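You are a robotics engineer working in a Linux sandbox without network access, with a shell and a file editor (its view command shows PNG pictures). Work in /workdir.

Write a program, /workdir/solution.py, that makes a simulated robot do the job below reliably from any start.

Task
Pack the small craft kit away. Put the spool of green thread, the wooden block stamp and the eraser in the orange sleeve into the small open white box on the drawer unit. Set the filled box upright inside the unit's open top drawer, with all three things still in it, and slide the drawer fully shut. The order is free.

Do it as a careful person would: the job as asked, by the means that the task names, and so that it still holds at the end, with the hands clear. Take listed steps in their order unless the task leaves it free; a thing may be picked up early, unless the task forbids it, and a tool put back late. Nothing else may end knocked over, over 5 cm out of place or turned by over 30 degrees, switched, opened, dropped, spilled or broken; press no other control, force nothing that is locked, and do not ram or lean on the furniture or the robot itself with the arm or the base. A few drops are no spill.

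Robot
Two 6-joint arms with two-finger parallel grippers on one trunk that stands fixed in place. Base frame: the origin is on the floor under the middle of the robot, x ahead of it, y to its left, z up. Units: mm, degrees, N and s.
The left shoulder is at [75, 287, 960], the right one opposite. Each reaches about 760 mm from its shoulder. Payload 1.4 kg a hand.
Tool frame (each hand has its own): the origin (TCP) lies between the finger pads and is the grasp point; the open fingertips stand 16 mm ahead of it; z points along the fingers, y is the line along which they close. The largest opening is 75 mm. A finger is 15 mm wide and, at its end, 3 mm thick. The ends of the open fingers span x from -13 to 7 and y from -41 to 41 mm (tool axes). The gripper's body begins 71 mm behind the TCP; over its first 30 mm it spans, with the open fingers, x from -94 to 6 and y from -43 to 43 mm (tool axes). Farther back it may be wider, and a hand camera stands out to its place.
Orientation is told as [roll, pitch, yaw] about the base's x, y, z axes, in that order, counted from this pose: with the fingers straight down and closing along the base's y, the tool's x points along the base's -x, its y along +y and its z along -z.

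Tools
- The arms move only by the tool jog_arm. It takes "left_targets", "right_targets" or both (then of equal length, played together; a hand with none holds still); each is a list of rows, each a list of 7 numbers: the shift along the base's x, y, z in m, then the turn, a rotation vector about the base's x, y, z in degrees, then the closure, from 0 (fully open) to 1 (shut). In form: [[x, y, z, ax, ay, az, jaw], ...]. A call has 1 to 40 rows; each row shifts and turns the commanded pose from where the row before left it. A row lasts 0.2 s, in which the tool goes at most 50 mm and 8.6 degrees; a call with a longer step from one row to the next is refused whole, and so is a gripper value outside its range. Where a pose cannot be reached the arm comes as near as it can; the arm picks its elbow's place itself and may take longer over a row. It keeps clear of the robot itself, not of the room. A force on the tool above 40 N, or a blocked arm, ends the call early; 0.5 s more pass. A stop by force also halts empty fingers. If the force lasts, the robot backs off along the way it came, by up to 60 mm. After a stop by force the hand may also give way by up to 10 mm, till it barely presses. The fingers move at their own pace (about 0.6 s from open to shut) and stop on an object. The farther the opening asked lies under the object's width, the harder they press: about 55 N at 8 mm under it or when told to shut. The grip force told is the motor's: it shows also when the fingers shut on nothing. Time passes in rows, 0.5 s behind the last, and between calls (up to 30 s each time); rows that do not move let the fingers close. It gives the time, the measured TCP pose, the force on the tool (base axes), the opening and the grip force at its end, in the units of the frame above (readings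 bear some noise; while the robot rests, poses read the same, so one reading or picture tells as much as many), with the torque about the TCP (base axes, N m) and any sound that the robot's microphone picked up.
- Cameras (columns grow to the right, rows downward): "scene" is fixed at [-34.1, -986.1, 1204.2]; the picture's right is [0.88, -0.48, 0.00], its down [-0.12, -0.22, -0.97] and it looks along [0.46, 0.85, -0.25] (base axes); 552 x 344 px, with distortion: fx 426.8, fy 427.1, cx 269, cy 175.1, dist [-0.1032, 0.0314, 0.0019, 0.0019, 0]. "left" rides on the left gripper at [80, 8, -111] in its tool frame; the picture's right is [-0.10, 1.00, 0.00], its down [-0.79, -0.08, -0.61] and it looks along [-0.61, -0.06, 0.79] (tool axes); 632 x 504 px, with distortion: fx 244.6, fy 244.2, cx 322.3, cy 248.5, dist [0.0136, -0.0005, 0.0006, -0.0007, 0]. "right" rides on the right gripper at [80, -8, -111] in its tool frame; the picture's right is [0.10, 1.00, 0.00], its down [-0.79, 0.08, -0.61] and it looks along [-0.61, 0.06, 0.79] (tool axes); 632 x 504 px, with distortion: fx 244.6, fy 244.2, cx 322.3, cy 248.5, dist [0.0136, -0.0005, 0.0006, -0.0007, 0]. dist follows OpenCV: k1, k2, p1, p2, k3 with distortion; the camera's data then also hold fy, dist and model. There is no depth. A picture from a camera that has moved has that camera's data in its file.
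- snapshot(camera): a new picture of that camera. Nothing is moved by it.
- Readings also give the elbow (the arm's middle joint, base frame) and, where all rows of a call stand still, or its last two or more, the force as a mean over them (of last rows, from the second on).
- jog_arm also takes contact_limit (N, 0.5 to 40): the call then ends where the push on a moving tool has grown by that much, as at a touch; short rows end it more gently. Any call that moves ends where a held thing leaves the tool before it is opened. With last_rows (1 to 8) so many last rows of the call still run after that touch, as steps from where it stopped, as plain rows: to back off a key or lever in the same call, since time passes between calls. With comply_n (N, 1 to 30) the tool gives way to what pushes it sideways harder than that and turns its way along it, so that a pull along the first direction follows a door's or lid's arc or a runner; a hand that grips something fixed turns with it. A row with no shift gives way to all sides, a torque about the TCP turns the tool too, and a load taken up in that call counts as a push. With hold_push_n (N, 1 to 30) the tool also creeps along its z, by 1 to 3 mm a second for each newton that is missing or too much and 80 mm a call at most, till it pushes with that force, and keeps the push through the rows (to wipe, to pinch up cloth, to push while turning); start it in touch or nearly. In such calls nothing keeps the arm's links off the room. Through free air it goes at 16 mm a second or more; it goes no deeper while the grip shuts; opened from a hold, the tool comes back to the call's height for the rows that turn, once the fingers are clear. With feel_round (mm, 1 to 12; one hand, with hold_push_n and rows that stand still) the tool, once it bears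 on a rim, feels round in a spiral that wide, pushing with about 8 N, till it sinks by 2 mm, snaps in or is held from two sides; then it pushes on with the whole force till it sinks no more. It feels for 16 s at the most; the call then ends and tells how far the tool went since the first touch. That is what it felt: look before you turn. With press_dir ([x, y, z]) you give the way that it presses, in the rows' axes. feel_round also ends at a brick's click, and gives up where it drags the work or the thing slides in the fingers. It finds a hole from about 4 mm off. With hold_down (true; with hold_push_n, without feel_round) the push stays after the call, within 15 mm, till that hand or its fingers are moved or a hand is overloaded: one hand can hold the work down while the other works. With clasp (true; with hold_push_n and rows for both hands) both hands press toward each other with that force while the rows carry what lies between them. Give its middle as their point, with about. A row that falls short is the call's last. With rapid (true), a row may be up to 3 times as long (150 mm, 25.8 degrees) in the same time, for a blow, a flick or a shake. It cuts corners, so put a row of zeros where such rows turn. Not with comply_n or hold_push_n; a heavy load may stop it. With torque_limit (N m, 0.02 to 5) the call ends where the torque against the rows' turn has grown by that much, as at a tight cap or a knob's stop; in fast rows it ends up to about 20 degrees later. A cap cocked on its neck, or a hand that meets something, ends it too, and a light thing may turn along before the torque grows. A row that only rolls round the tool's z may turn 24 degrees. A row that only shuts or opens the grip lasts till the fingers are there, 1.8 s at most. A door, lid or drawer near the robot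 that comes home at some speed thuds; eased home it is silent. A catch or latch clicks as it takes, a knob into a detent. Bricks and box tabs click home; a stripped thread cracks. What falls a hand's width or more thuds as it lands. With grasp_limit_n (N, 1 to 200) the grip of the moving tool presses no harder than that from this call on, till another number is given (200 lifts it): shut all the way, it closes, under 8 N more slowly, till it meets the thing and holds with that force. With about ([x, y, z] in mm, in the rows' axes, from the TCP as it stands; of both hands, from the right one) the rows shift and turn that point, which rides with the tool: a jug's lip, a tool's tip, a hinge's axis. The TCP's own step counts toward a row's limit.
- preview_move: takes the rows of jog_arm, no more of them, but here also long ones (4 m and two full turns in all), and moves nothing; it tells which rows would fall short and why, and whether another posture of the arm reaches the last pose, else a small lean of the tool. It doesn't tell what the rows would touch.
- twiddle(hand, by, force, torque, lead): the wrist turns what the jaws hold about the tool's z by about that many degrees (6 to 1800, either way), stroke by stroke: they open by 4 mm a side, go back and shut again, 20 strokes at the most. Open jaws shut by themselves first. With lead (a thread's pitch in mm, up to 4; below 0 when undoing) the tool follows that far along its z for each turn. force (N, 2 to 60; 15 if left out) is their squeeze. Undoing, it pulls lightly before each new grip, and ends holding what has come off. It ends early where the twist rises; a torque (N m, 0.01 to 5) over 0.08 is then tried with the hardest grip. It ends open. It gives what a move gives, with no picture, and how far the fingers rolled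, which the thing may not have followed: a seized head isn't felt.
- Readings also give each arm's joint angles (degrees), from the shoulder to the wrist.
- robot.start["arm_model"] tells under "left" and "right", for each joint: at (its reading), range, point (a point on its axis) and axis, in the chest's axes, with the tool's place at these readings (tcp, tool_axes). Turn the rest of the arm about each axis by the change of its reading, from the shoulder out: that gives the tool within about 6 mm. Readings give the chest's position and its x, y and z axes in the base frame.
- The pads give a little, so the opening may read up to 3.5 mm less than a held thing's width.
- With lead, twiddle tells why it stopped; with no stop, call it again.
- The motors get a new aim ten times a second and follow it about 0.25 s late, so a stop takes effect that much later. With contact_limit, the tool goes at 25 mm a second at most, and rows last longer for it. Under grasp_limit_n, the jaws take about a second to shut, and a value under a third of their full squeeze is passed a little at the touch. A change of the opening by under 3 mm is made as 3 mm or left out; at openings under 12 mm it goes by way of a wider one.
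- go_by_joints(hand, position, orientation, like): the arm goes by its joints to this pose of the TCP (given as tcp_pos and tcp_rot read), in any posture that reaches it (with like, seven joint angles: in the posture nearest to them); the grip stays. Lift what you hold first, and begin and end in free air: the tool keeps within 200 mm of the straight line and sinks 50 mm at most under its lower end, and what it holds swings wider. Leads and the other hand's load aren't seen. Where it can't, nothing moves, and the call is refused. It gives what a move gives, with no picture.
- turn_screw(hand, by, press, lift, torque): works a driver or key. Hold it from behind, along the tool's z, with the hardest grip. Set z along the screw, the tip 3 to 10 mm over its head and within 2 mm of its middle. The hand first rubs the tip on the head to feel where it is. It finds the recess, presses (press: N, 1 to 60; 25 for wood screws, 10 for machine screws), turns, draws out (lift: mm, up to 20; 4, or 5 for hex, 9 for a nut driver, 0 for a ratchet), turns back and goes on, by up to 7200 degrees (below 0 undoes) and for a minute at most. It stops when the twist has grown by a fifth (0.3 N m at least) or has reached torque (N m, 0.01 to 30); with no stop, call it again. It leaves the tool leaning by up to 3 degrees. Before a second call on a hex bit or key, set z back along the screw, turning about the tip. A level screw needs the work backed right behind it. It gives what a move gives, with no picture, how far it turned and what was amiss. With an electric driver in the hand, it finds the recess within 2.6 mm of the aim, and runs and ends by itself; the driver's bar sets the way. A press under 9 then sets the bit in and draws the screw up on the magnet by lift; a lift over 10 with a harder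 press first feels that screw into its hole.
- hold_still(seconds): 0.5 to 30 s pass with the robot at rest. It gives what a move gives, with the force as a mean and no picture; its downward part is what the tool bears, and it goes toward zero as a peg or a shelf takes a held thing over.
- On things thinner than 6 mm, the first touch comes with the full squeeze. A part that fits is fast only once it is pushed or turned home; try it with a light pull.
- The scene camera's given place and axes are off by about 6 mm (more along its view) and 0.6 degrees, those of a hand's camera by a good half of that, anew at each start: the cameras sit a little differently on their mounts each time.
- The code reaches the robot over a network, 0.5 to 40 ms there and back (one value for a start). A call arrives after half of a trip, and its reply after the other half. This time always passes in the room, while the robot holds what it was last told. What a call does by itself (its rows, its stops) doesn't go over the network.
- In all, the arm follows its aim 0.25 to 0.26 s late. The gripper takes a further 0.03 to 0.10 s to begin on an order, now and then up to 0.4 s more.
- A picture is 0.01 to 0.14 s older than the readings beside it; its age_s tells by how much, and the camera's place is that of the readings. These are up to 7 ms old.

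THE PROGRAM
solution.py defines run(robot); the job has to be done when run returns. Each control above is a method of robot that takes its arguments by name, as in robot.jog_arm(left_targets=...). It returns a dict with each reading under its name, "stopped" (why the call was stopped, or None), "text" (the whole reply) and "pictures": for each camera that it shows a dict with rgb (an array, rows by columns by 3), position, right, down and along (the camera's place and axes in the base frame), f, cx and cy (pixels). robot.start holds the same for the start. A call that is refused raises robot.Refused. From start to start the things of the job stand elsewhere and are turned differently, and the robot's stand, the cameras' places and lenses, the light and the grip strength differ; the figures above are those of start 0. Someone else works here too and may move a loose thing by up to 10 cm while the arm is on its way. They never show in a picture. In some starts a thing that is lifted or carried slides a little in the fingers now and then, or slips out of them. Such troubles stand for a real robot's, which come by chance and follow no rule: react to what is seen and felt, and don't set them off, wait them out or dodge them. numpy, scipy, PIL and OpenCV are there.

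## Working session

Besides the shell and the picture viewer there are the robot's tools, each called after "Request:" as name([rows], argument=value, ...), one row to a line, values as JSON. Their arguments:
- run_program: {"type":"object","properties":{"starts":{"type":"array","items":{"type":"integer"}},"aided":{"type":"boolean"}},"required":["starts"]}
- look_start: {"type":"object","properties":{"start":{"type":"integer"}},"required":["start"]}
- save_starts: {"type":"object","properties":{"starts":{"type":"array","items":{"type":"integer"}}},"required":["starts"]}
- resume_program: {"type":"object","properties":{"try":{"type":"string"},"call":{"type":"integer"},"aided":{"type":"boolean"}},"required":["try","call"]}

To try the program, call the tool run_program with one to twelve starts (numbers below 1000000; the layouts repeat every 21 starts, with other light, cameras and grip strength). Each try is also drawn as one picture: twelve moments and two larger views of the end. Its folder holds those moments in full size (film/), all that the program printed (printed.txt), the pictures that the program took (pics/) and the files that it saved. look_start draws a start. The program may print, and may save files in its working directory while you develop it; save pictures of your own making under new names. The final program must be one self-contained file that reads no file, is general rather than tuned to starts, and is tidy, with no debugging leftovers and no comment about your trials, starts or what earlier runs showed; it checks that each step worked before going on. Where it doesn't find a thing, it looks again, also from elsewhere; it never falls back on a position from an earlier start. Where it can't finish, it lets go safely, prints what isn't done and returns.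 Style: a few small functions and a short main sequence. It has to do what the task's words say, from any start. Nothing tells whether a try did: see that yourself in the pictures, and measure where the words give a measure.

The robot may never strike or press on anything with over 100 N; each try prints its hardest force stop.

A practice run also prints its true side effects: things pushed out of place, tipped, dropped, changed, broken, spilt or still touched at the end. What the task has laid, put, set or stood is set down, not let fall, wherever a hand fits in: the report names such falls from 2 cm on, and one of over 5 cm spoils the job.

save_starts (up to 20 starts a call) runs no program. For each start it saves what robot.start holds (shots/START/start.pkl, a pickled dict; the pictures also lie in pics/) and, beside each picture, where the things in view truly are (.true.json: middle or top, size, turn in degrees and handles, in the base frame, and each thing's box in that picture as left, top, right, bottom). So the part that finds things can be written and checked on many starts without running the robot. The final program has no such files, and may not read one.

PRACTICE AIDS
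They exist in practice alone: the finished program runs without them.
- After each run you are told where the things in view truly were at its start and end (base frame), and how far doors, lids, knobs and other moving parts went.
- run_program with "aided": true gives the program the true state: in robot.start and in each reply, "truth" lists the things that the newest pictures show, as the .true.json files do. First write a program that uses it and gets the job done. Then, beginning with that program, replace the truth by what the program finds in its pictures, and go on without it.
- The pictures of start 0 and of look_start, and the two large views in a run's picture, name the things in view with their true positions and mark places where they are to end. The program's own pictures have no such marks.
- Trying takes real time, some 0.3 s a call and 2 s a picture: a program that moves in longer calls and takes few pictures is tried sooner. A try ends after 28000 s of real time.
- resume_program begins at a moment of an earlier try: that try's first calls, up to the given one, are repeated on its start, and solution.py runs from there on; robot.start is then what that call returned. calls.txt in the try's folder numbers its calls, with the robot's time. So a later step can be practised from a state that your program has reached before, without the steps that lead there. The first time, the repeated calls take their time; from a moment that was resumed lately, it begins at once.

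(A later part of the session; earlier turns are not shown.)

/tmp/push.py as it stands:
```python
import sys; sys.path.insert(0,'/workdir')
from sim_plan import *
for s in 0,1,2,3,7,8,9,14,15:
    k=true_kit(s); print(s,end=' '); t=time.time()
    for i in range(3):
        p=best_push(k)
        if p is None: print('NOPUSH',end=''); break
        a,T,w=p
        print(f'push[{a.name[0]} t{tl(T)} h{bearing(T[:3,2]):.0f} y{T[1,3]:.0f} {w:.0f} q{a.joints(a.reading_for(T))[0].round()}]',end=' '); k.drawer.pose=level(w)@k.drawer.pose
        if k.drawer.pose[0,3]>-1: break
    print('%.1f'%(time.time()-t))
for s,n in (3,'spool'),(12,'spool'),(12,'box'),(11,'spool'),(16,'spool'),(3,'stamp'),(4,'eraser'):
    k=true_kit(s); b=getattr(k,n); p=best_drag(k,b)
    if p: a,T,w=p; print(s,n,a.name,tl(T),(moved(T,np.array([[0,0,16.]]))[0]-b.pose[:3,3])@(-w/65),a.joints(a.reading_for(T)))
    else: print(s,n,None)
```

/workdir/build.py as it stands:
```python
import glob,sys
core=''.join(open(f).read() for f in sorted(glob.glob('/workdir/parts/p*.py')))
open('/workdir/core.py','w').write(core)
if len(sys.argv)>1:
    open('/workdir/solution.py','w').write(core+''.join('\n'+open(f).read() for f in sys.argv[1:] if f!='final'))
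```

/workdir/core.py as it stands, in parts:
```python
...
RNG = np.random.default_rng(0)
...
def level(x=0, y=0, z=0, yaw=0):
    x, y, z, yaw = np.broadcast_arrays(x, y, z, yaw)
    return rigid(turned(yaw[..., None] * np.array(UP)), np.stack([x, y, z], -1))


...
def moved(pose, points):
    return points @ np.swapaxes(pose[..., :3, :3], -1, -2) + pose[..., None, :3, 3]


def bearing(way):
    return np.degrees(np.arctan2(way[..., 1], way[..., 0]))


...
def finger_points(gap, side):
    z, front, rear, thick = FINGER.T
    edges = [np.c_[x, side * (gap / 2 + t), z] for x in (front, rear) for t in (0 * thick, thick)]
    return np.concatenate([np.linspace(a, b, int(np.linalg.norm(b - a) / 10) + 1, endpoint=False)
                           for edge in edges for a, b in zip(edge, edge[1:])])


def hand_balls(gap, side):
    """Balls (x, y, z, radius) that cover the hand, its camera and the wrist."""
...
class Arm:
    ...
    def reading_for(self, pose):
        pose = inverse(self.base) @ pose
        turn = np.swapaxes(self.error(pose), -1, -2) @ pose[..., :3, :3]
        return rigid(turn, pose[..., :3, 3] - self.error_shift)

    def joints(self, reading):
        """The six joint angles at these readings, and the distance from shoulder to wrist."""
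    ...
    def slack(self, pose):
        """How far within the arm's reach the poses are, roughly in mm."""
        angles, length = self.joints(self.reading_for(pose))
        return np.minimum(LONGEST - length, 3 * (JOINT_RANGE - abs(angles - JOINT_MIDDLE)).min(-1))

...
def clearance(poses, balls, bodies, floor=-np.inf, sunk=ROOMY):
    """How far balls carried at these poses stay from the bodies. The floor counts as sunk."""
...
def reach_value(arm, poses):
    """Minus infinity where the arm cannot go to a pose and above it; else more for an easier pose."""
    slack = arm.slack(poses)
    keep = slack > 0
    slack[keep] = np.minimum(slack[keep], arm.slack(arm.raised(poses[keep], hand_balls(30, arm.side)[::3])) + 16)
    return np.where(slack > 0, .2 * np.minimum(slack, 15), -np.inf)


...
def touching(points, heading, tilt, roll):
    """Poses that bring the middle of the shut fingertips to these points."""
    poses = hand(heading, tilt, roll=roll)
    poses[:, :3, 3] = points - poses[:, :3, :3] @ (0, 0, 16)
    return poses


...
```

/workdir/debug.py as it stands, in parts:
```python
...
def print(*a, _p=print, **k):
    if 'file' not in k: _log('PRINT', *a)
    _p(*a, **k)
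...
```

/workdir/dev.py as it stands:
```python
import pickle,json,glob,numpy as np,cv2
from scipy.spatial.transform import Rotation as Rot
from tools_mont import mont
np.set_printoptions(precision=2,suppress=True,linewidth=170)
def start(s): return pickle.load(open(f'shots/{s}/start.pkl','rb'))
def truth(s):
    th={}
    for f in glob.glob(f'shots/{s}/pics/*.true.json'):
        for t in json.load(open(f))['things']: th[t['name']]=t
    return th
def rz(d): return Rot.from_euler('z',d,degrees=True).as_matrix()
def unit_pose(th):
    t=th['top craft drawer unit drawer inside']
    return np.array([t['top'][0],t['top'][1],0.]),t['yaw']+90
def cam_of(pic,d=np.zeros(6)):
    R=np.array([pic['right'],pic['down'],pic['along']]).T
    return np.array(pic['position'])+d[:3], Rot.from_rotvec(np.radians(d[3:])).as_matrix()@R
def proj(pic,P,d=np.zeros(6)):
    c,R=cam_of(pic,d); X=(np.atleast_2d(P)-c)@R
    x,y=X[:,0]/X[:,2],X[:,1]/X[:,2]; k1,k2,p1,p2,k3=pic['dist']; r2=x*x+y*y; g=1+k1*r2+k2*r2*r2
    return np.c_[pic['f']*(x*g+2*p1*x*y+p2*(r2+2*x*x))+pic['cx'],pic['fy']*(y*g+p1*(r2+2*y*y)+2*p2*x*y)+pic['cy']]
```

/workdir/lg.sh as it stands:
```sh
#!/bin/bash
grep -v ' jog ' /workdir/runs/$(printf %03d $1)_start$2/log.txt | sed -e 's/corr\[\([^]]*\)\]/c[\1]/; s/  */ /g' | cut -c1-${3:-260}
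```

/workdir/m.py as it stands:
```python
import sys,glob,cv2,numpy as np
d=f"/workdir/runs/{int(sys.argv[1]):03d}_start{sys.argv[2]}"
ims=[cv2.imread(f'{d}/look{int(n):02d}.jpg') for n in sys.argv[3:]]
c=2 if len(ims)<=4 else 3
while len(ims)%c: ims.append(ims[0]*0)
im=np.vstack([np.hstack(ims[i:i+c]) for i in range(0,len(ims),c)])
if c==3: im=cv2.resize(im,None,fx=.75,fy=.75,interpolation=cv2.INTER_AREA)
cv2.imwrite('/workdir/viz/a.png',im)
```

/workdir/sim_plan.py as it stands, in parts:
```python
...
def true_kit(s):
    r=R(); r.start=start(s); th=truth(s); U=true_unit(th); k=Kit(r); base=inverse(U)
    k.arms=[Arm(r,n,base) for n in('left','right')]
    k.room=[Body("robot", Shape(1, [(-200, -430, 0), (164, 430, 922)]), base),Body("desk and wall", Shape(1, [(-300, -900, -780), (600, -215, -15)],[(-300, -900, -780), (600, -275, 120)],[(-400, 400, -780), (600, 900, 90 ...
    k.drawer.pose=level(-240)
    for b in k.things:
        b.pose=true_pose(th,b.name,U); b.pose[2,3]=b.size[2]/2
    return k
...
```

View /workdir/viz/a.png

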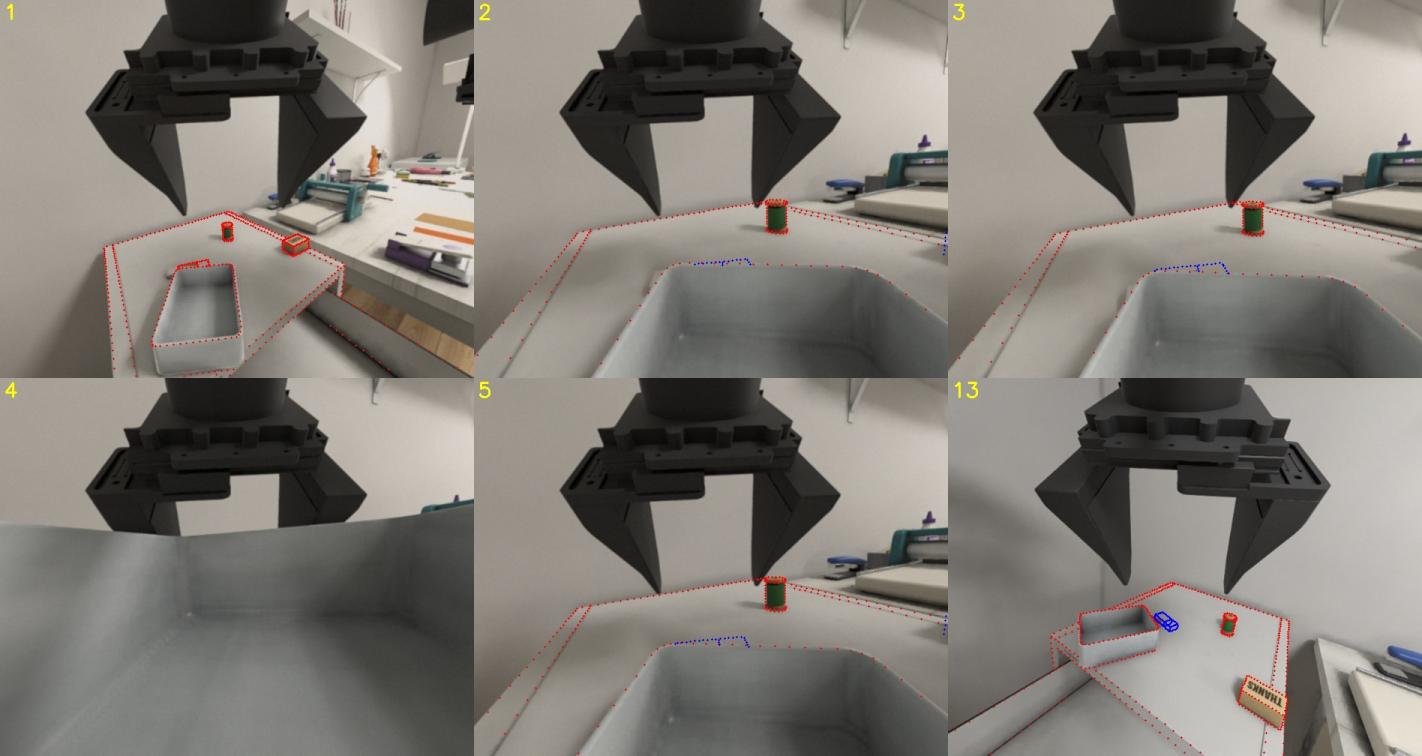

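```bash
cd /workdir && ls runs/014_start122 | head -20; ./lg.sh 14 119 200 | tail -32; grep -n '#19[0-9] \|#18[5-9]' runs/014_start119/log.txt | cut -c1-200; python - <<'E'
import cv2,numpy as np
a=cv2.imread('shots/17/pics/000_scene.png'); print(a is None)
import glob; print(glob.glob('shots/17/*')+glob.glob('shots/17/pics/*'))
E
```

```text
calls.txt
film
film.png
log.txt
look01.jpg
look01.pkl
look02.jpg
look02.pkl
look03.jpg
look03.pkl
look04.jpg
look04.pkl
look05.jpg
look05.pkl
look06.jpg
look06.pkl
look07.jpg
look07.pkl
look08.jpg
look08.pkl
[ 247| 355] LOOK 27 l (38,85,77 t40 h-31) c[-1.5 2. -1.9 -1.6 1.3 -1.5] box+[8 7 8](79,117,23 y150)e(3,1,1 y0) sta+[8 10 8](101,110,29 y78)e(3,-1,-0 y1) era-(100,105,9 y76)e(4,-1,-1 y1) spo+[7 9 7](65
[ 250| 357] lower to (39,84,33 t40 h-30) left [ 1.2 -2. 3.3 -0.2 -0.3 0.1]
[ 252| 361] LOOK 28 l (41,84,33 t40 h-30) c[ 1.8 0.2 -0.8 -0.1 -0.4 -0.3] box+[8 7 8](80,117,23 y151)e(4,1,1 y1) sta-[7 6 2](102,111,29 y79)e(4,0,-0 y2) era-(101,105,9 y77)e(4,-0,-1 y2) spo+[6 6 5](67
[ 264| 380] LOOK 29 l (-149,-5,99 t36 h-120) c[-3.1 1.8 0.1 3.1 -0.2 0.8] box+[9 8 6](-115,-42,80 y59)e(-1,-6,0 y0) sta-(-122,-64,83 y167)e(-2,-6,0 y-0) era-(-127,-60,64 y165)e(-2,-6,-0 y1) spo+(-101,
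[ 272| 390] lower to (-147,-9,-77 t36 h-120) left [-1.6 -0.4 0.2 -0.1 -0.3 0.1]
[ 273| 394] LOOK 30 l (-145,-7,-77 t36 h-120) c[-0.1 1.5 -0. -0.2 -0.4 0.4] box+[9 8 6](-110,-43,-97 y59 L9)e(-1,-5,-0 y-1) sta-(-117,-65,-95 y167 L9)e(-2,-5,-1 y0) era-(-122,-61,-114 y165 L9)e(-3,-5,
[ 277| 398] lower to (-148,-10,-86 t36 h-119) left [-2.8 5.6 -3. 1.4 0.5 0.4]
[ 282| 405] LOOK 31 l (-150,0,89 t34 h-119) c[ 0.6 3.1 1. 0.4 -0. -0.2] box+[9 8 5](-106,-48,-108 y61)e(0,-1,1 y1) sta+[9 10 9](-112,-68,-102 y168)e(-0,-0,-0 y1) era+[5 9 3](-118,-67,-122 y165)e(-0,-1
[ 291| 415] LOOK 32 l (-95,-81,76 t2 h-69) c[ 0.3 -3.3 0.8 -1.6 -1. 0.4] box+[8 7 10](-104,-45,-108 y60)e(2,1,1 y-0) sta+[8 10 10](-112,-68,-102 y167)e(0,0,-0 y0) era+[5 7 7](-144,-71,-122 y159)e(-26,
[ 299| 425] LOOK 33 l (-261,-91,72 t36 h-60) c[ 3.7 1.4 -3.8 -1.7 -0.4 -0.1] box+[8 7 7](-104,-46,-108 y61)e(2,1,1 y1) sta+[9 9 10](-111,-68,-102 y167)e(1,-0,-0 y0) era+[6 5 5](-142,-67,-122 y160)e(-2
[ 305| 429] lower to (-265,-90,-32 t36 h-60) left [-1. -0.8 2.1 -0.6 0. 0.4]
[ 306| 432] LOOK 34 l (-262,-88,-36 t36 h-60) c[ 1.4 1.5 -1.6 -0.2 -0.3 -0.2] box+[9 8 4](-105,-45,-108 y61)e(1,2,1 y1) sta+[9 9 8](-111,-68,-102 y167)e(1,-0,-0 y0) era-(-143,-66,-122 y160)e(-25,-0,-1
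[ 331| 455] LOOK 35 l (-18,12,148 t14 h-53) c[-5.3 -0.5 4.4 -0.5 2.7 0. ] box-(136,-45,-108 y61)e(1,1,1 y1) sta-(130,-68,-102 y167)e(0,-0,-0 y0) era-(98,-66,-122 y160)e(-26,-0,-1 y-5) spo-(151,-32,-10
[ 340| 462] LOOK 36 l (-125,-4,77 t65 h-20) c[ 7.2 -4.3 -2.4 -2.9 -2.2 -0.4] box-(136,-45,-108 y61)e(1,1,1 y1) sta-(130,-68,-102 y167)e(0,-0,-0 y0) era-(98,-66,-122 y160)e(-26,-0,-1 y-5) spo-(151,-32,
[ 345| 464] lower to (-133,-2,-38 t64 h-20) left [ 2.4 1.2 -1.7 0.4 -0.2 -0.3]
[ 346| 467] LOOK 37 l (-135,-4,-35 t64 h-20) c[-0. -0.1 0.8 -0. -0.1 -0. ] box-(136,-45,-108 y61)e(1,1,1 y1) sta-(130,-68,-102 y167)e(0,-0,-0 y0) era-(98,-66,-122 y160)e(-26,-0,-1 y-5) spo-(151,-32,-1
[ 368| 480] LOOK 38 l (-19,21,141 t13 h-52) c[-7.8 5.2 3. 0.5 3.8 0.5] box-(240,-45,-108 y61)e(105,1,1 y1) sta-(234,-68,-102 y167)e(104,-0,-0 y0) era-(202,-66,-122 y160)e(78,-0,-1 y-5) spo-(255,-32,-1
[ 377| 488] LOOK 39 l (-125,-6,77 t66 h-21) c[ 7.6 -3.9 -3.7 -3. -2.2 -0.7] box-(240,-45,-108 y61)e(105,1,1 y1) sta-(234,-68,-102 y167)e(104,-0,-0 y0) era-(202,-66,-122 y160)e(78,-0,-1 y-5) spo-(255,-
[ 382| 490] lower to (-133,-2,-38 t64 h-20) left [-0.8 2.7 -1.6 0.6 -0.2 -0.4]
[ 384| 494] LOOK 40 l (-133,-2,-37 t64 h-21) c[-0.1 -0.2 0.7 0.1 -0.1 -0. ] box-(240,-45,-108 y61)e(105,1,1 y1) sta-(234,-68,-102 y167)e(104,-0,-0 y0) era-(202,-66,-122 y160)e(78,-0,-1 y-5) spo-(255,-
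[ 406| 507] LOOK 41 l (-18,18,142 t13 h-52) c[-7.4 2.7 2. 0.6 3.6 0.7] box-(344,-45,-108 y61)e(209,1,1 y1) sta-(338,-68,-102 y167)e(208,-0,-0 y0) era-(306,-66,-122 y160)e(182,-0,-1 y-5) spo-(359,-32,-
[ 415| 513] LOOK 42 l (-126,-7,78 t66 h-21) c[ 7.3 -3.4 -2.4 -3.1 -2.2 -0.4] box-(344,-45,-108 y61)e(209,1,1 y1) sta-(338,-68,-102 y167)e(208,-0,-0 y0) era-(306,-66,-122 y160)e(182,-0,-1 y-5) spo-(359
[ 421| 516] lower to (-133,-2,-38 t64 h-20) left [-0.4 -0.4 1.1 0.2 -0.2 -0.1]
[ 422| 518] LOOK 43 l (-132,-3,-38 t64 h-20) c[ 0.2 -0.5 0.8 -0.1 -0.1 -0.1] box-(344,-45,-108 y61)e(209,1,1 y1) sta-(338,-68,-102 y167)e(208,-0,-0 y0) era-(306,-66,-122 y160)e(182,-0,-1 y-5) spo-(359
[ 444| 535] LOOK 44 l (-23,20,147 t13 h-52) c[-7.7 5.4 2.9 0.6 3.7 0.6] box-(448,-45,-108 y61)e(313,1,1 y1) sta-(442,-68,-102 y167)e(312,-0,-0 y0) era-(410,-66,-122 y160)e(286,-0,-1 y-5) spo-(463,-32,
[ 453| 544] LOOK 45 l (-128,-7,77 t66 h-21) c[ 7.8 -4.5 -3.4 -2.9 -2.3 -0.5] box-(448,-45,-108 y61)e(313,1,1 y1) sta-(442,-68,-102 y167)e(312,-0,-0 y0) era-(410,-66,-122 y160)e(286,-0,-1 y-5) spo-(463
[ 459| 548] lower to (-137,-2,-38 t64 h-20) left [-1.4 -1.4 -2.9 -0.1 -0.6 -0. ]
[ 460| 551] LOOK 46 l (-135,-2,-34 t64 h-21) c[ 0.1 -0.7 0.9 -0. -0.1 -0.2] box-(448,-45,-108 y61)e(313,1,1 y1) sta-(442,-68,-102 y167)e(312,-0,-0 y0) era-(410,-66,-122 y160)e(286,-0,-1 y-5) spo-(463,
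[ 482| 572] LOOK 47 l (-21,19,140 t13 h-52) c[-7.6 3.3 1.8 0.6 3.7 0.6] box-(556,-45,-108 y61)e(421,1,1 y1) sta-(550,-68,-102 y167)e(420,-0,-0 y0) era-(518,-66,-122 y160)e(394,-0,-1 y-5) spo-(571,-32,
[ 482| 572] PRINT Stopped: too many attempts
[ 482| 572] PRINT Not done: the drawer is not shut
[ 482| 572] END
177:[  304| 428]   #185 jog l n12 d[   0.5    1.5 -110.5] r0 -> [306.9  -9.1 754.1] F[0.6 0.4 0.8] gap 0.0 
178:[  305| 429]   #186 jog l n1 d[ 5.1 -0.2 -1.4] r1 -> [308.4  -6.7 748.6] F[-2.4  6.5  1. ] gap 0.0 
181:[  308| 433]   #189 jog l n1 d[-4.7 -3.5  3.6] r1 -> [307.6  -9.7 751.7] F[-1.9  5.2  0.8] gap 0.0 
182:[  314| 439]   #190 jog l n25 d[175.9 169.6  -0.2] r1 -> [470.5 151.4 748.8] F[-7.5  0.3  4.1] gap 0.0 
183:[  315| 441]   #191 jog l n4 d[11.2  8.5 12.9] r4 -> [476.7 157.7 749. ] F[-3.6 -2.5 -0.5] gap 0.0 
184:[  317| 443]   #192 jog l n4 d[ 8.5  8.3 -2.2] r1 -> [490.7 171.4 754. ] F[-3.8  1.   0.4] gap 0.0  heard: click
185:[  318| 444]   #193 jog l n4 d[ 5.   8.6 -5.9] r3 -> [491.5 172.1 753.3] F[-7.1 -1.   3.4] gap 0.0 
186:[  320| 445]   #194 jog l n4 d[10.9  7.  -1.1] r2 -> [493.  172.6 751.3] F[-14.9   0.4   6.4] gap 0.0 
187:[  321| 447]   #195 jog l n4 d[ 6.1 11.6  0.3] r3 -> [493.4 173.8 750.1] F[-10.2  -7.3   7.2] gap 0.0 
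188:[  322| 448]   #196 jog l n5 d[-41.9 -46.9   9.9] r1 -> [480.4 157.1 757.5] F[ 4.1 -3.9 -2.8] gap 0.0 
189:[  324| 449]   #197 jog l n6 d[  1.1  -0.8 114.4] r1 -> [482.4 157.  869.5] F[-1.8  2.6 -2.4] gap 0.0 
190:[  326| 449]   #198 jog l n3 d[0. 0. 0.] r0 -> [482.3 156.5 869.5] F[ 1.3 -0.3 -2.2] gap 75.0 
191:[  327| 450]   #199 jog l n2 d[-0.3  0.4 24.8] r0 -> [481.1 157.7 894.8] F[-0.6  0.  -1.8] gap 75.0 
False
['shots/17/start.pkl', 'shots/17/pics', 'shots/17/pics/000_scene.png', 'shots/17/pics/000_left.json', 'shots/17/pics/000_left.png', 'shots/17/pics/000_scene.json', 'shots/17/pics/000_scene.true.json', 'shots/17/pics/000_right.true.json', 'shots/17/pics/000_right.png', 'shots/17/pics/000_left.true.json', 'shots/17/pics/000_right.json']
```

```bash
cd /workdir && python m.py 14 119 32 33 34 35 36 37; cat dv.py
```

```text
import os; os.system('python /workdir/build.py')
import time,pickle,json,glob
import dev
from dev import start,truth,mont
from core import *
import lib0
np.set_printoptions(precision=2,suppress=True,linewidth=170)
NAMES={'spool':'thread spool','box':'storage box','stamp':'wood block stamp','eraser':'eraser'}
def true_unit(th):
    t=th['top craft drawer unit drawer inside']
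    return level(t['top'][0],t['top'][1],780,t['yaw']+90)@level(40)
def true_pose(th,n,U): t=th[NAMES[n]]; return inverse(U)@level(*t['centre'],t['yaw'])
def yaw_of(T): return np.degrees(np.arctan2(T[...,1,0],T[...,0,0]))
def show(pic,eye,bodies,k=1,crop=None,spots=False):
    im=cv2.resize(np.ascontiguousarray(pic.data['rgb'][...,::-1]),None,fx=k,fy=k,interpolation=cv2.INTER_CUBIC)
    for b in bodies:
        if b.pose is None: continue
        for m,col in ((b.shape.edges,(0,0,255)),(b.shape.spots,(255,0,0)))[:1+spots]:
            if not len(m): continue
            P,_,_,seen,_=pic.view(m,b.pose[None],eye,screens_of(b,[o for o in bodies if o.pose is not None]))
            for x,y in zip(*pic.pixels(P[seen])): cv2.circle(im,(int(round((x+.5)*k-.5)),int(round((y+.5)*k-.5))),1,col,-1)
    if crop: im=im[int(crop[1]*k):int(crop[3]*k),int(crop[0]*k):int(crop[2]*k)]
    return im
```

View /workdir/viz/a.png

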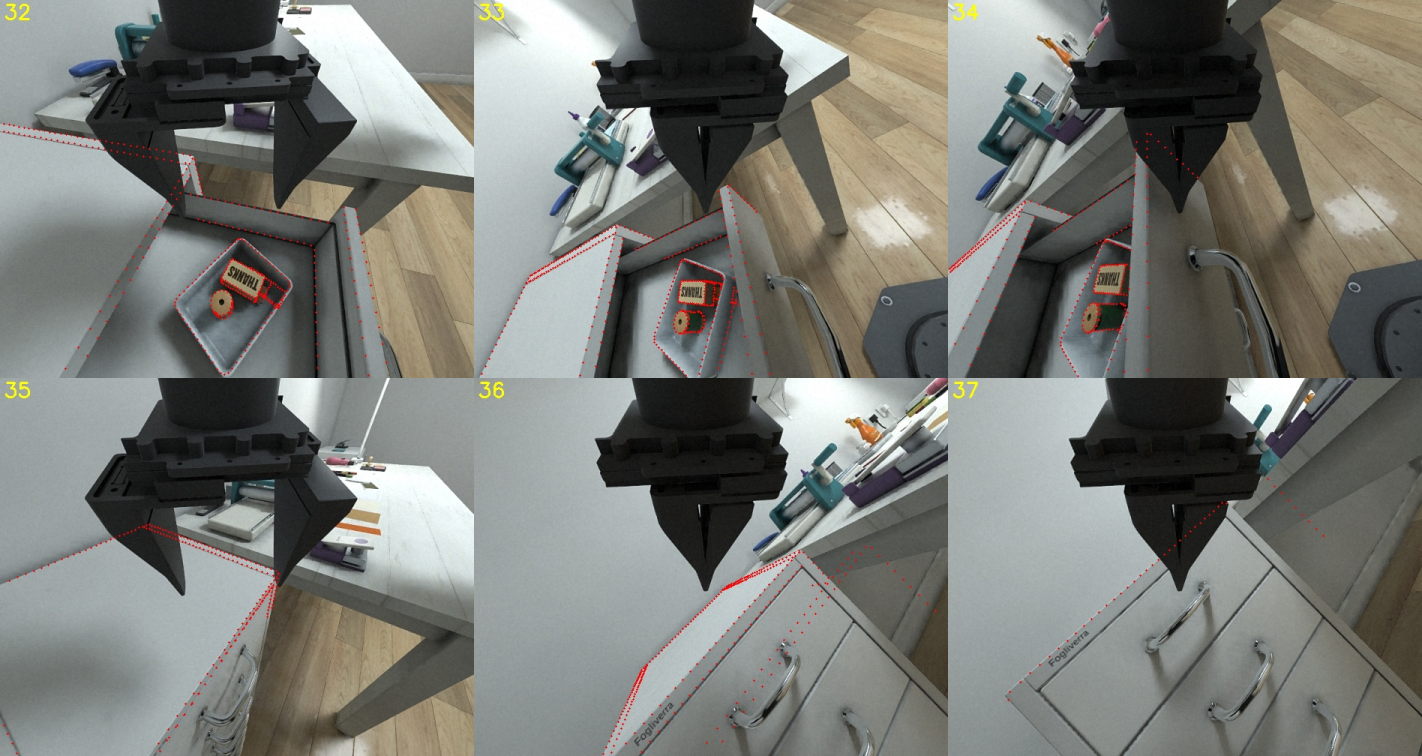

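```bash
cd /workdir && python - <<'E'
import cv2,numpy as np
a=cv2.imread('shots/17/pics/000_scene.png'); b=cv2.imread('shots/15/pics/000_scene.png')
cv2.imwrite('viz/a.png',cv2.resize(np.hstack([a,b]),None,fx=1.4,fy=1.4,interpolation=cv2.INTER_CUBIC))
E
python /tmp/push.py
```

```text
0 push[r t22 h40 y-4 180 q[ 57.  29. 115.  14.   6. -30.]] push[r t64 h-0 y0 60 q[ 46.  50. 108. -33.  40.  24.]] 0.8
1 push[l t29 h-40 y5 240 q[-51.  32. 113.   6.  -5.  35.]] 0.3
2 push[l t64 h10 y-62 240 q[-55.  67.  71.  77. -57. -40.]] 0.3
3 push[l t22 h-40 y4 180 q[-57.  30. 113.  15.  -6.  29.]] push[l t64 h-0 y0 60 q[-47.  50. 106. -31. -41. -25.]] 0.6
7 push[r t36 h-0 y-30 240 q[ 52.  40. 106.   9.  28. -44.]] 0.3
8 push[r t6 h-180 y0 180 q[ 59.  40.  94.  50.  -5. -31.]] push[r t50 h-20 y4 60 q[ 50.  43. 104.  12.  46. 106.]] 0.5
9 push[r t22 h40 y-4 180 q[ 51.  24. 126.   9.   4. -35.]] push[r t64 h-0 y0 60 q[ 40.  48. 117. -42.  35.  20.]] 0.5
14 push[l t36 h-0 y-90 240 q[-61.  61.  61.  69. -34. -19.]] 0.2
15 push[l t29 h-0 y-120 240 q[-46.  35. 111.  35. -29.  -1.]] 0.2
3 spool right 79 1.0000000000000013 (array([ 17.81,  85.74,  20.18,  -4.91,   2.93, -44.43]), np.float64(508.2207950080858))
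12 spool right 76 22.0 (array([ 22.04,  84.29,  27.87,  -8.12,   4.16, -88.96]), np.float64(501.015728181277))
12 box left 58 -13.999999999999996 (array([-18.64,  81.79,  18.58,  22.5 , -12.48, -97.95]), np.float64(509.4345165293904))
11 spool right 55 18.99999999999999 (array([19.87, 78.55, 20.5 , 26.24,  6.8 , 94.79]), np.float64(507.96952009064347))
16 spool right 61 22.000000000000004 (array([19.87, 75.43, 32.16, 11.68,  7.39, 94.12]), np.float64(496.0203166598214))
3 stamp right 58 37.0 (array([14.13, 74.09, 35.86, 12.92, 12.47, 97.94]), np.float64(491.1404537233491))
4 eraser left 61 40.0 (array([-12.6 ,  80.48,  29.15,   9.44,   3.79, -87.9 ]), np.float64(499.59951786977695))
```

View /workdir/viz/a.png

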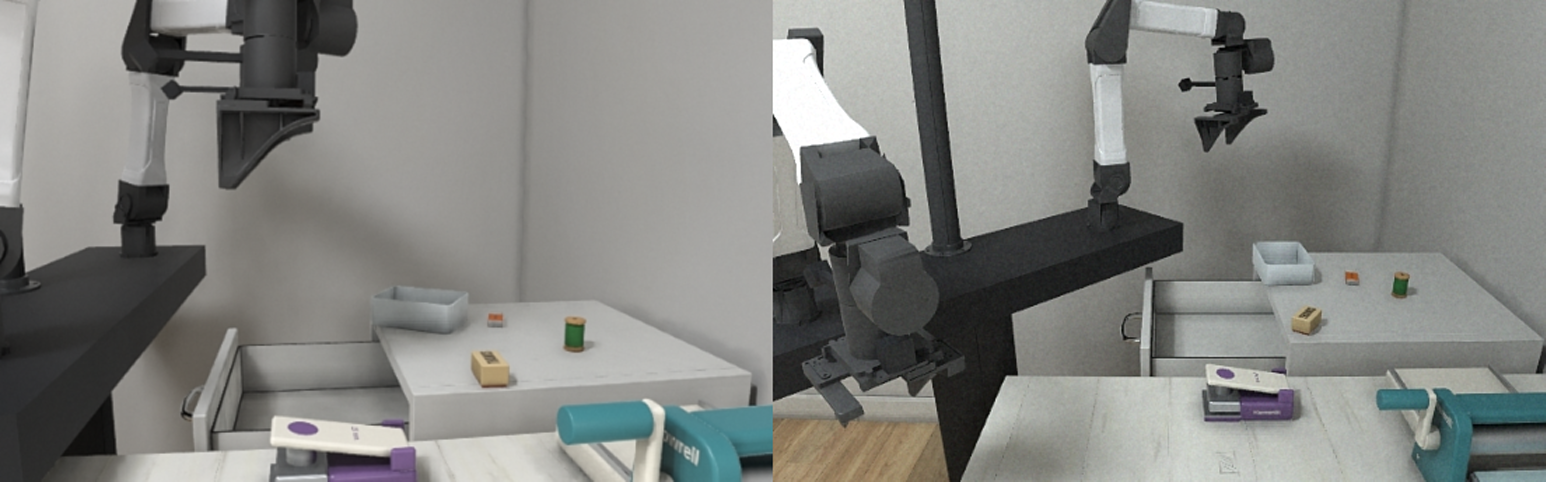

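```bash
cd /workdir && cat > /tmp/p2.py <<'E'
import sys; sys.path.insert(0,'/workdir')
from sim_plan import *
k=true_kit(17)
print(k.arms[0].base.round(1))
N=60000
heading,tilt,roll,y=RNG.uniform(-180,180,N),RNG.uniform(0,70,N),RNG.uniform(-180,180,N),RNG.uniform(-150,150,N)
front=-240
poses = touching(np.c_[0 * y + front, y, 0 * y - 42], heading, tilt, roll)
fingers = moved(poses, np.r_[finger_points(0, 1), finger_points(0, -1)])
sloping = np.where(fingers[..., 2] < -18, fingers[..., 0], -np.inf).max(1) - front
poses[:, 0, 3] -= sloping
for arm in k.arms:
    balls, start = hand_balls(0, arm.side), level(-12) @ poses
    v=reach_value(arm,start); keep=np.flatnonzero(np.isfinite(v)&(sloping<16))
    keep=keep[clearance(start[keep], balls, [k.unit, k.drawer])>6]
    keep = keep[clearance(poses[keep], balls[balls[:, 2] < -35], [k.drawer]) > 4]
    c=clearance(start[keep], balls, k.room)
    for i in np.argsort(-c)[:300:20]:
        j=keep[i]; print(arm.name,'c%.0f h%.0f t%.0f r%.0f y%.0f sl%.0f'%(c[i],heading[j],tilt[j],roll[j],y[j],sloping[j]),'hx%.0f'%bearing(-poses[j,:3,0]),arm.joints(arm.reading_for(start[j]))[0].round(), [int(arm.slack(level(w)@poses[j])) for w in (60,120,180,240)])
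E
python /tmp/p2.py
```

```text
[[   1.    0.    0. -481.]
 [   0.    1.    0.   30.]
 [   0.    0.    1. -780.]
 [   0.    0.    0.    1.]]
left c35 h178 t23 r90 y43 sl16 hx-92 [-56.  49.  79.  66.  19.  38.] [63, 20, -32, -75]
left c24 h-116 t34 r33 y48 sl14 hx-78 [-48.  29. 117.  20.  31.  31.] [110, 108, 73, 17]
left c22 h-141 t17 r57 y-1 sl14 hx-83 [-59.  42.  87.  48.  17.  24.] [92, 50, 5, -43]
left c20 h-116 t26 r44 y34 sl15 hx-69 [-52.  32. 109.  27.  23.  18.] [136, 108, 57, 4]
left c18 h-144 t11 r55 y73 sl11 hx-88 [-56.  33. 104.  42.  11.  32.] [144, 99, 52, 1]
left c17 h162 t20 r99 y119 sl15 hx-100 [-53.  40.  96.  60.  12.  48.] [91, 62, 21, -35]
left c16 h-107 t38 r31 y-56 sl16 hx-70 [-58.  38. 104.  11.  28.  12.] [116, 97, 49, -2]
left c16 h-135 t11 r48 y-34 sl11 hx-86 [-64.  47.  77.  52.  10.  22.] [69, 32, -8, -53]
left c15 h142 t12 r132 y-7 sl15 hx-87 [-65.  56.  63.  71.   6.  22.] [35, 0, -39, -82]
left c14 h149 t9 r124 y64 sl13 hx-87 [-61.  42.  91.  55.   4.  26.] [106, 66, 22, -24]
left c13 h124 t12 r146 y101 sl12 hx-90 [-60.  40.  95.  57.   1.  30.] [110, 79, 35, -11]
left c12 h-127 t10 r35 y62 sl10 hx-92 [-58.  32. 105.  39.  10.  34.] [151, 108, 61, 11]
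left c11 h172 t12 r91 y-77 sl12 hx-96 [-68.  66.  42.  78.  10.  29.] [-4, -37, -75, -116]
left c10 h-139 t21 r36 y75 sl14 hx-101 [-52.  31. 109.  39.  21.  50.] [147, 107, 57, 4]
left c10 h-96 t42 r22 y-76 sl12 hx-68 [-60.  38. 108.  -2.  23.   7.] [125, 115, 71, 21]
right c34 h160 t21 r-70 y-48 sl14 hx88 [ 48.  35. 104.  49. -20. -43.] [118, 86, 34, -23]
right c25 h169 t14 r-80 y-17 sl12 hx89 [ 55.  38.  97.  51. -13. -35.] [119, 76, 28, -22]
right c22 h119 t30 r-28 y76 sl15 hx87 [ 57.  36. 101.  27. -26. -30.] [126, 87, 38, -12]
right c20 h-148 t16 r-121 y89 sl14 hx92 [ 65.  63.  50.  80.  -9. -26.] [6, -28, -67, -109]
right c18 h118 t29 r-23 y129 sl16 hx92 [ 62.  43.  89.  31. -24. -30.] [98, 56, 11, -37]
right c17 h175 t8 r-85 y-111 sl10 hx89 [ 47.  26. 119.  40.  -7. -42.] [136, 133, 92, 38]
right c17 h162 t18 r-62 y83 sl15 hx98 [ 62.  50.  73.  60. -18. -38.] [54, 14, -28, -74]
right c16 h119 t14 r-32 y-98 sl9 hx86 [ 44.  20. 126.  30. -14. -43.] [116, 159, 111, 55]
right c15 h109 t25 r-36 y-21 sl13 hx71 [ 48.  25. 121.  21. -22. -23.] [133, 136, 92, 37]
right c14 h103 t31 r-17 y-31 sl11 hx84 [ 45.  21. 129.  12. -26. -37.] [107, 121, 119, 63]
right c13 h134 t18 r-37 y-9 sl12 hx96 [ 54.  31. 108.  38. -18. -43.] [156, 109, 60, 8]
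right c12 h147 t9 r-68 y-125 sl14 hx78 [ 43.  22. 125.  36.  -8. -36.] [121, 146, 106, 50]
right c12 h106 t32 r-12 y1 sl13 hx92 [ 50.  24. 125.  12. -26. -40.] [119, 120, 108, 52]
right c11 h-157 t6 r-118 y109 sl13 hx85 [ 67.  58.  57.  69.  -5. -17.] [23, -9, -46, -87]
right c10 h-135 t9 r-133 y-23 sl10 hx93 [ 60.  40.  95.  54.  -2. -32.] [117, 80, 35, -11]
```

```bash
cd /workdir && sed -n '/CARRY eraser in_box/,/LOOK 12/p' runs/014_start106/log.txt | head -60 | sed -e 's/  */ /g; s/ box[+-].* era/ era/; s/ spo[+-].*//' | cut -c1-170; python m.py 14 106 7 8 9 10 11 12
```

```text
[ 51| 111] CARRY eraser in_box left from (125,144,14 t55 h-45) w22 gap50 g-2 to (104,18,29 t55 h-45) v-7 c10
[ 57| 114] #33 jog l n3 d[0. 0. 0.] r0 -> [619.4 68.3 879.7] F[ 2. 0.5 -1.6] gap 50.4 
[ 62| 118] #34 jog l n20 d[ 80.1 89.6 -26.3] r76 -> [700.6 155.7 869. ] F[-5.6 -0.3 0.3] gap 50.4 
[ 63| 123] LOOK 7 l (123,140,81 t54 h-45) corr[-1.5 -3.7 0.7 -0.7 3. -0.2] era+[7 9 10](119,151,6 y135)e(4,3,0 y-1)
[ 65| 124] #37 jog l n2 d[ 6.5 5.4 12. ] r5 -> [703.2 160.4 860.8] F[10.2 -1.7 -1.6] gap 50.4 
[ 66| 125] #38 jog l n1 d[-0.3 -2.5 7.4] r1 -> [703.7 159.2 867.2] F[ 0.4 -0.5 -2.1] gap 50.4 
[ 68| 126] #39 jog l n8 d[ -3. -1.1 -81.2] r1 -> [706.1 159.1 811.5] F[0.3 0.1 2.2] gap 50.4 
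[ 69| 127] #40 jog l n1 d[-1.9 2.8 -7.4] r1 -> [704.4 160.5 802.7] F[-14.6 1.6 2.8] gap 50.4 
[ 69| 127] lower to (126,144,14 t55 h-45) left [-0.4 -0.7 -0.7 0.1 -0. -0. ]
[ 70| 133] LOOK 8 l (127,144,15 t55 h-45) corr[-0.3 -0.9 0.2 0.2 -0.1 -0.3] era+[8 7 10](120,149,6 y134)e(5,1,0 y-2)
[ 72| 135] #43 jog l n1 d[-0.5 -5.6 -0.9] r1 -> [704.6 157. 802.9] F[-13.7 0.1 2.6] gap 50.4 
[ 74| 136] #44 jog l n3 d[0. 0. 0.] r0 -> [705.6 156.9 803.6] F[-4.9 0.4 1.7] gap 21.0 
[ 75| 138] #45 jog l n4 d[ 2.9 0.3 89.9] r1 -> [701.4 157.3 869.2] F[ 0.4 0.2 -3. ] gap 22.1 
[ 77| 140] #46 jog l n7 d[ -20.3 -126.1 -17.2] r2 -> [681.7 31.1 866.3] F[-3.2 1.1 1.8] gap 20.7 
[ 78| 144] LOOK 9 l (102,18,75 t55 h-44) corr[-1.6 3.4 -2.5 -0.4 -0.3 0.4] era+[6 5 5](93,26,64 y136)e(-0,2,12 y-1)
[ 80| 146] #49 jog l n1 d[ 2.4 -7.2 3.4] r3 -> [688.1 24.6 872.3] F[-14.9 5.6 0. ] gap 20.7 
[ 82| 148] #50 jog l n3 d[ -0.8 1.4 -43.5] r1 -> [689.2 24.4 837.2] F[ 3.2 -0.5 1.5] gap 20.7 
[ 82| 149] #51 jog l n1 d[-1.9 2.3 -6. ] r1 -> [692.3 24.4 837.2] F[-1.7 -0.9 3. ] gap 20.7 
[ 83| 150] #52 jog l n1 d[-6.6 -2.3 -4.9] r2 -> [688.9 22.2 836.3] F[-6.5 2.6 1.7] gap 20.7 
[ 83| 150] lower to (108,11,40 t55 h-46) left [-2.2 2.2 -5.5 0.2 0.9 -0. ]
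[ 84| 151] #53 jog l n1 d[-3.4 5.1 -8.7] r1 -> [688.8 24.5 836.5] F[ 9. -3.9 3.5] gap 20.7 
[ 84| 152] #54 jog l n1 d[-2.1 -4.5 -3.8] r0 -> [687.6 22.3 835.6] F[-2.2 0.7 3.7] gap 20.7 
[ 85| 153] #55 jog l n1 d[ 1.7 7.4 -5.1] r1 -> [690.6 23.6 835.5] F[-0.2 -0.1 5.1] gap 20.7 
[ 86| 158] LOOK 10 l (111,12,46 t56 h-46) corr[-0.9 1.9 1.2 0.2 -0.2 -0. ] era-[3 2 3](101,21,34 y134)e(-2,5,12 y0)
[ 88| 160] #58 jog l n1 d[-2.4 -9.5 -1.7] r2 -> [689.6 20.3 835.6] F[1.8 0. 5. ] gap 20.7 
[ 89| 161] #59 jog l n1 d[-1.4 2.8 -7.4] r1 -> [689.6 19.9 834.7] F[-12.1 4.5 5.6] gap 20.7 
[ 90| 162] #60 jog l n1 d[ 2. 1.3 -2.6] r0 -> [690.4 19.9 834.8] F[-9.5 3.4 6.9] gap 20.7 
[ 91| 163] #61 jog l n2 d[ -3.6 -0.5 -19.6] r1 -> [694. 17.3 834.6] F[-6.9 2.6 9.8] gap 20.7 
[ 92| 164] #62 jog l n2 d[ -5.6 6.7 -17.3] r2 -> [696.8 16.6 829.4] F[1.2 0.2 9.5] gap 20.7 
[ 93| 166] #63 jog l n1 d[-6.3 -1.2 6.2] r1 -> [695. 16.1 829.8] F[-5. 1.5 7.4] gap 20.7 
[ 94| 168] #64 jog l n5 d[15.4 -5. 30.7] r4 -> [696.9 16.7 829.5] F[10.2 -3.9 2.6] gap 20.7 
[ 94| 168] lower to (109,8,29 t56 h-47) left [ -7.8 3.5 -10.3 1.1 2.3 0.6]
[ 94| 168] PRINT Starting afresh: something is in the left hand's way
[ 96| 171] #66 jog l n3 d[ 0.4 -0.4 73.3] r1 -> [668.2 27.6 838.7] F[-0.4 -0.5 -2.8] gap 20.7 
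[ 98| 173] #67 jog l n5 d[ 27.6 -10.5 49.8] r9 -> [698.9 17.6 901. ] F[-9.5 4.1 -0.8] gap 20.7 
[ 100| 176] #68 jog l n8 d[ 7.8 134.6 -48.2] r6 -> [708. 149. 868.4] F[0.2 0.2 3.2] gap 20.7 
[ 101| 180] LOOK 11 l (131,133,80 t54 h-46) corr[ 3.2 -4.1 1.6 -0.2 0.7 -0.1] era+[8 7 8](123,140,60 y134 L13)e(7,1,-0 y-1)
[ 105| 184] #71 jog l n8 d[ -4. 7. -64.5] r1 -> [712.6 155.6 821.8] F[-11.5 1.2 5. ] gap 20.7 
[ 106| 185] #72 jog l n2 d[-10.1 -1.7 -20. ] r3 -> [713. 152.3 821.2] F[-8. 0.9 7. ] gap 20.7 
[ 108| 188] #73 jog l n10 d[14.1 -5.2 84.5] r2 -> [708.8 152.8 866.1] F[-5.1 -0.4 0.6] gap 20.7 
[ 108| 188] lower to (128,140,15 t55 h-46) left [ -3.8 3.1 -62.2 0.3 -0.6 0.5]
[ 108| 188] PRINT In putting back: something is in the left hand's way
[ 110| 189] #74 jog l n3 d[0. 0. 0.] r0 -> [708.8 152.3 866.2] F[-2.8 1. 0.6] gap 36.7 
[ 111| 190] #75 jog l n3 d[0. 0. 0.] r0 -> [708.7 152.4 866.1] F[-6.9 1. 1.3] gap 74.8 
[ 113| 192] #76 jog l n10 d[-118.3 -87.5 107.1] r27 -> [592.9 63.2 958.3] F[ 2. -0.1 -1.2] gap 74.8 
[ 114| 196] LOOK 12 l (13,47,173 t41 h-22) corr[-2.7 0.6 3.1 -0. -1.4 0.9] era+[7 10 10](125,144,6 y121)e(3,2,0 y1)
[ 300| 448] CARRY eraser in_box left from (37,-123,14 t55 h-27) w22 gap50 g-1 to (40,17,44 t55 h-60) v-6 c7
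[ 303| 449] #206 jog l n3 d[0. 0. 0.] r0 -> [622. 25. 883.2] F[-8.1 2.8 -0.8] gap 50.1 
[ 306| 451] #207 jog l n13 d[ -3.8 -141.5 -14.2] r38 -> [ 617.6 -113.7 867.6] F[-1.2 1.6 0.9] gap 50.1 
[ 308| 455] LOOK 34 l (40,-123,75 t56 h-28) corr[ 1.9 -1.8 -4.5 -0.9 -0.7 -0.5] era+[7 9 10](43,-126,6 y153)e(2,-0,0 y0)
[ 310| 456] #210 jog l n1 d[-4. 1. 2.6] r2 -> [ 614.3 -113.5 871.5] F[-11. 8.9 0.2] gap 50.1 
[ 312| 457] #211 jog l n8 d[ 0.8 0.3 -66.5] r1 -> [ 615.5 -115.4 809.2] F[-0.2 0.3 2.5] gap 50.1 
[ 312| 457] lower to (37,-124,14 t55 h-27) left [-0.5 1.1 -2.4 -0.1 -0. 0. ]
[ 313| 460] LOOK 35 l (37,-124,15 t55 h-27) corr[-0.6 0.4 -1.3 0.1 -0.1 0.1] era+[8 7 10](43,-126,6 y153)e(2,-0,0 y-0)
[ 315| 461] #214 jog l n3 d[0. 0. 0.] r0 -> [ 616.5 -116.7 809.3] F[ 2.4 -1.9 1.4] gap 21.0 
[ 317| 462] #215 jog l n4 d[ 1.8 -1.8 94.6] r1 -> [ 614.5 -114.9 878. ] F[-7.8 7.1 -2.7] gap 21.0 
[ 319| 464] #216 jog l n9 d[ 2.7 143.7 -24.2] r32 -> [620.4 28.2 876.4] F[-10.8 3.4 0.3] gap 21.0 
[ 320| 467] LOOK 36 l (40,19,88 t54 h-59) corr[-1.1 -0.2 5.6 0.1 1.5 -0.1] era+[7 6 8](43,18,76 y121 L8)e(4,6,-2 y-1)
[ 322| 468] #219 jog l n1 d[ 0.6 -9.6 -0.2] r2 -> [620.4 23.1 869.1] F[-6.1 3. -1.1] gap 21.0 
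[ 323| 469] #220 jog l n2 d[ 0.4 1. -21.4] r0 -> [623. 21.6 855.8] F[-0.9 1.4 1.7] gap 21.0 
```

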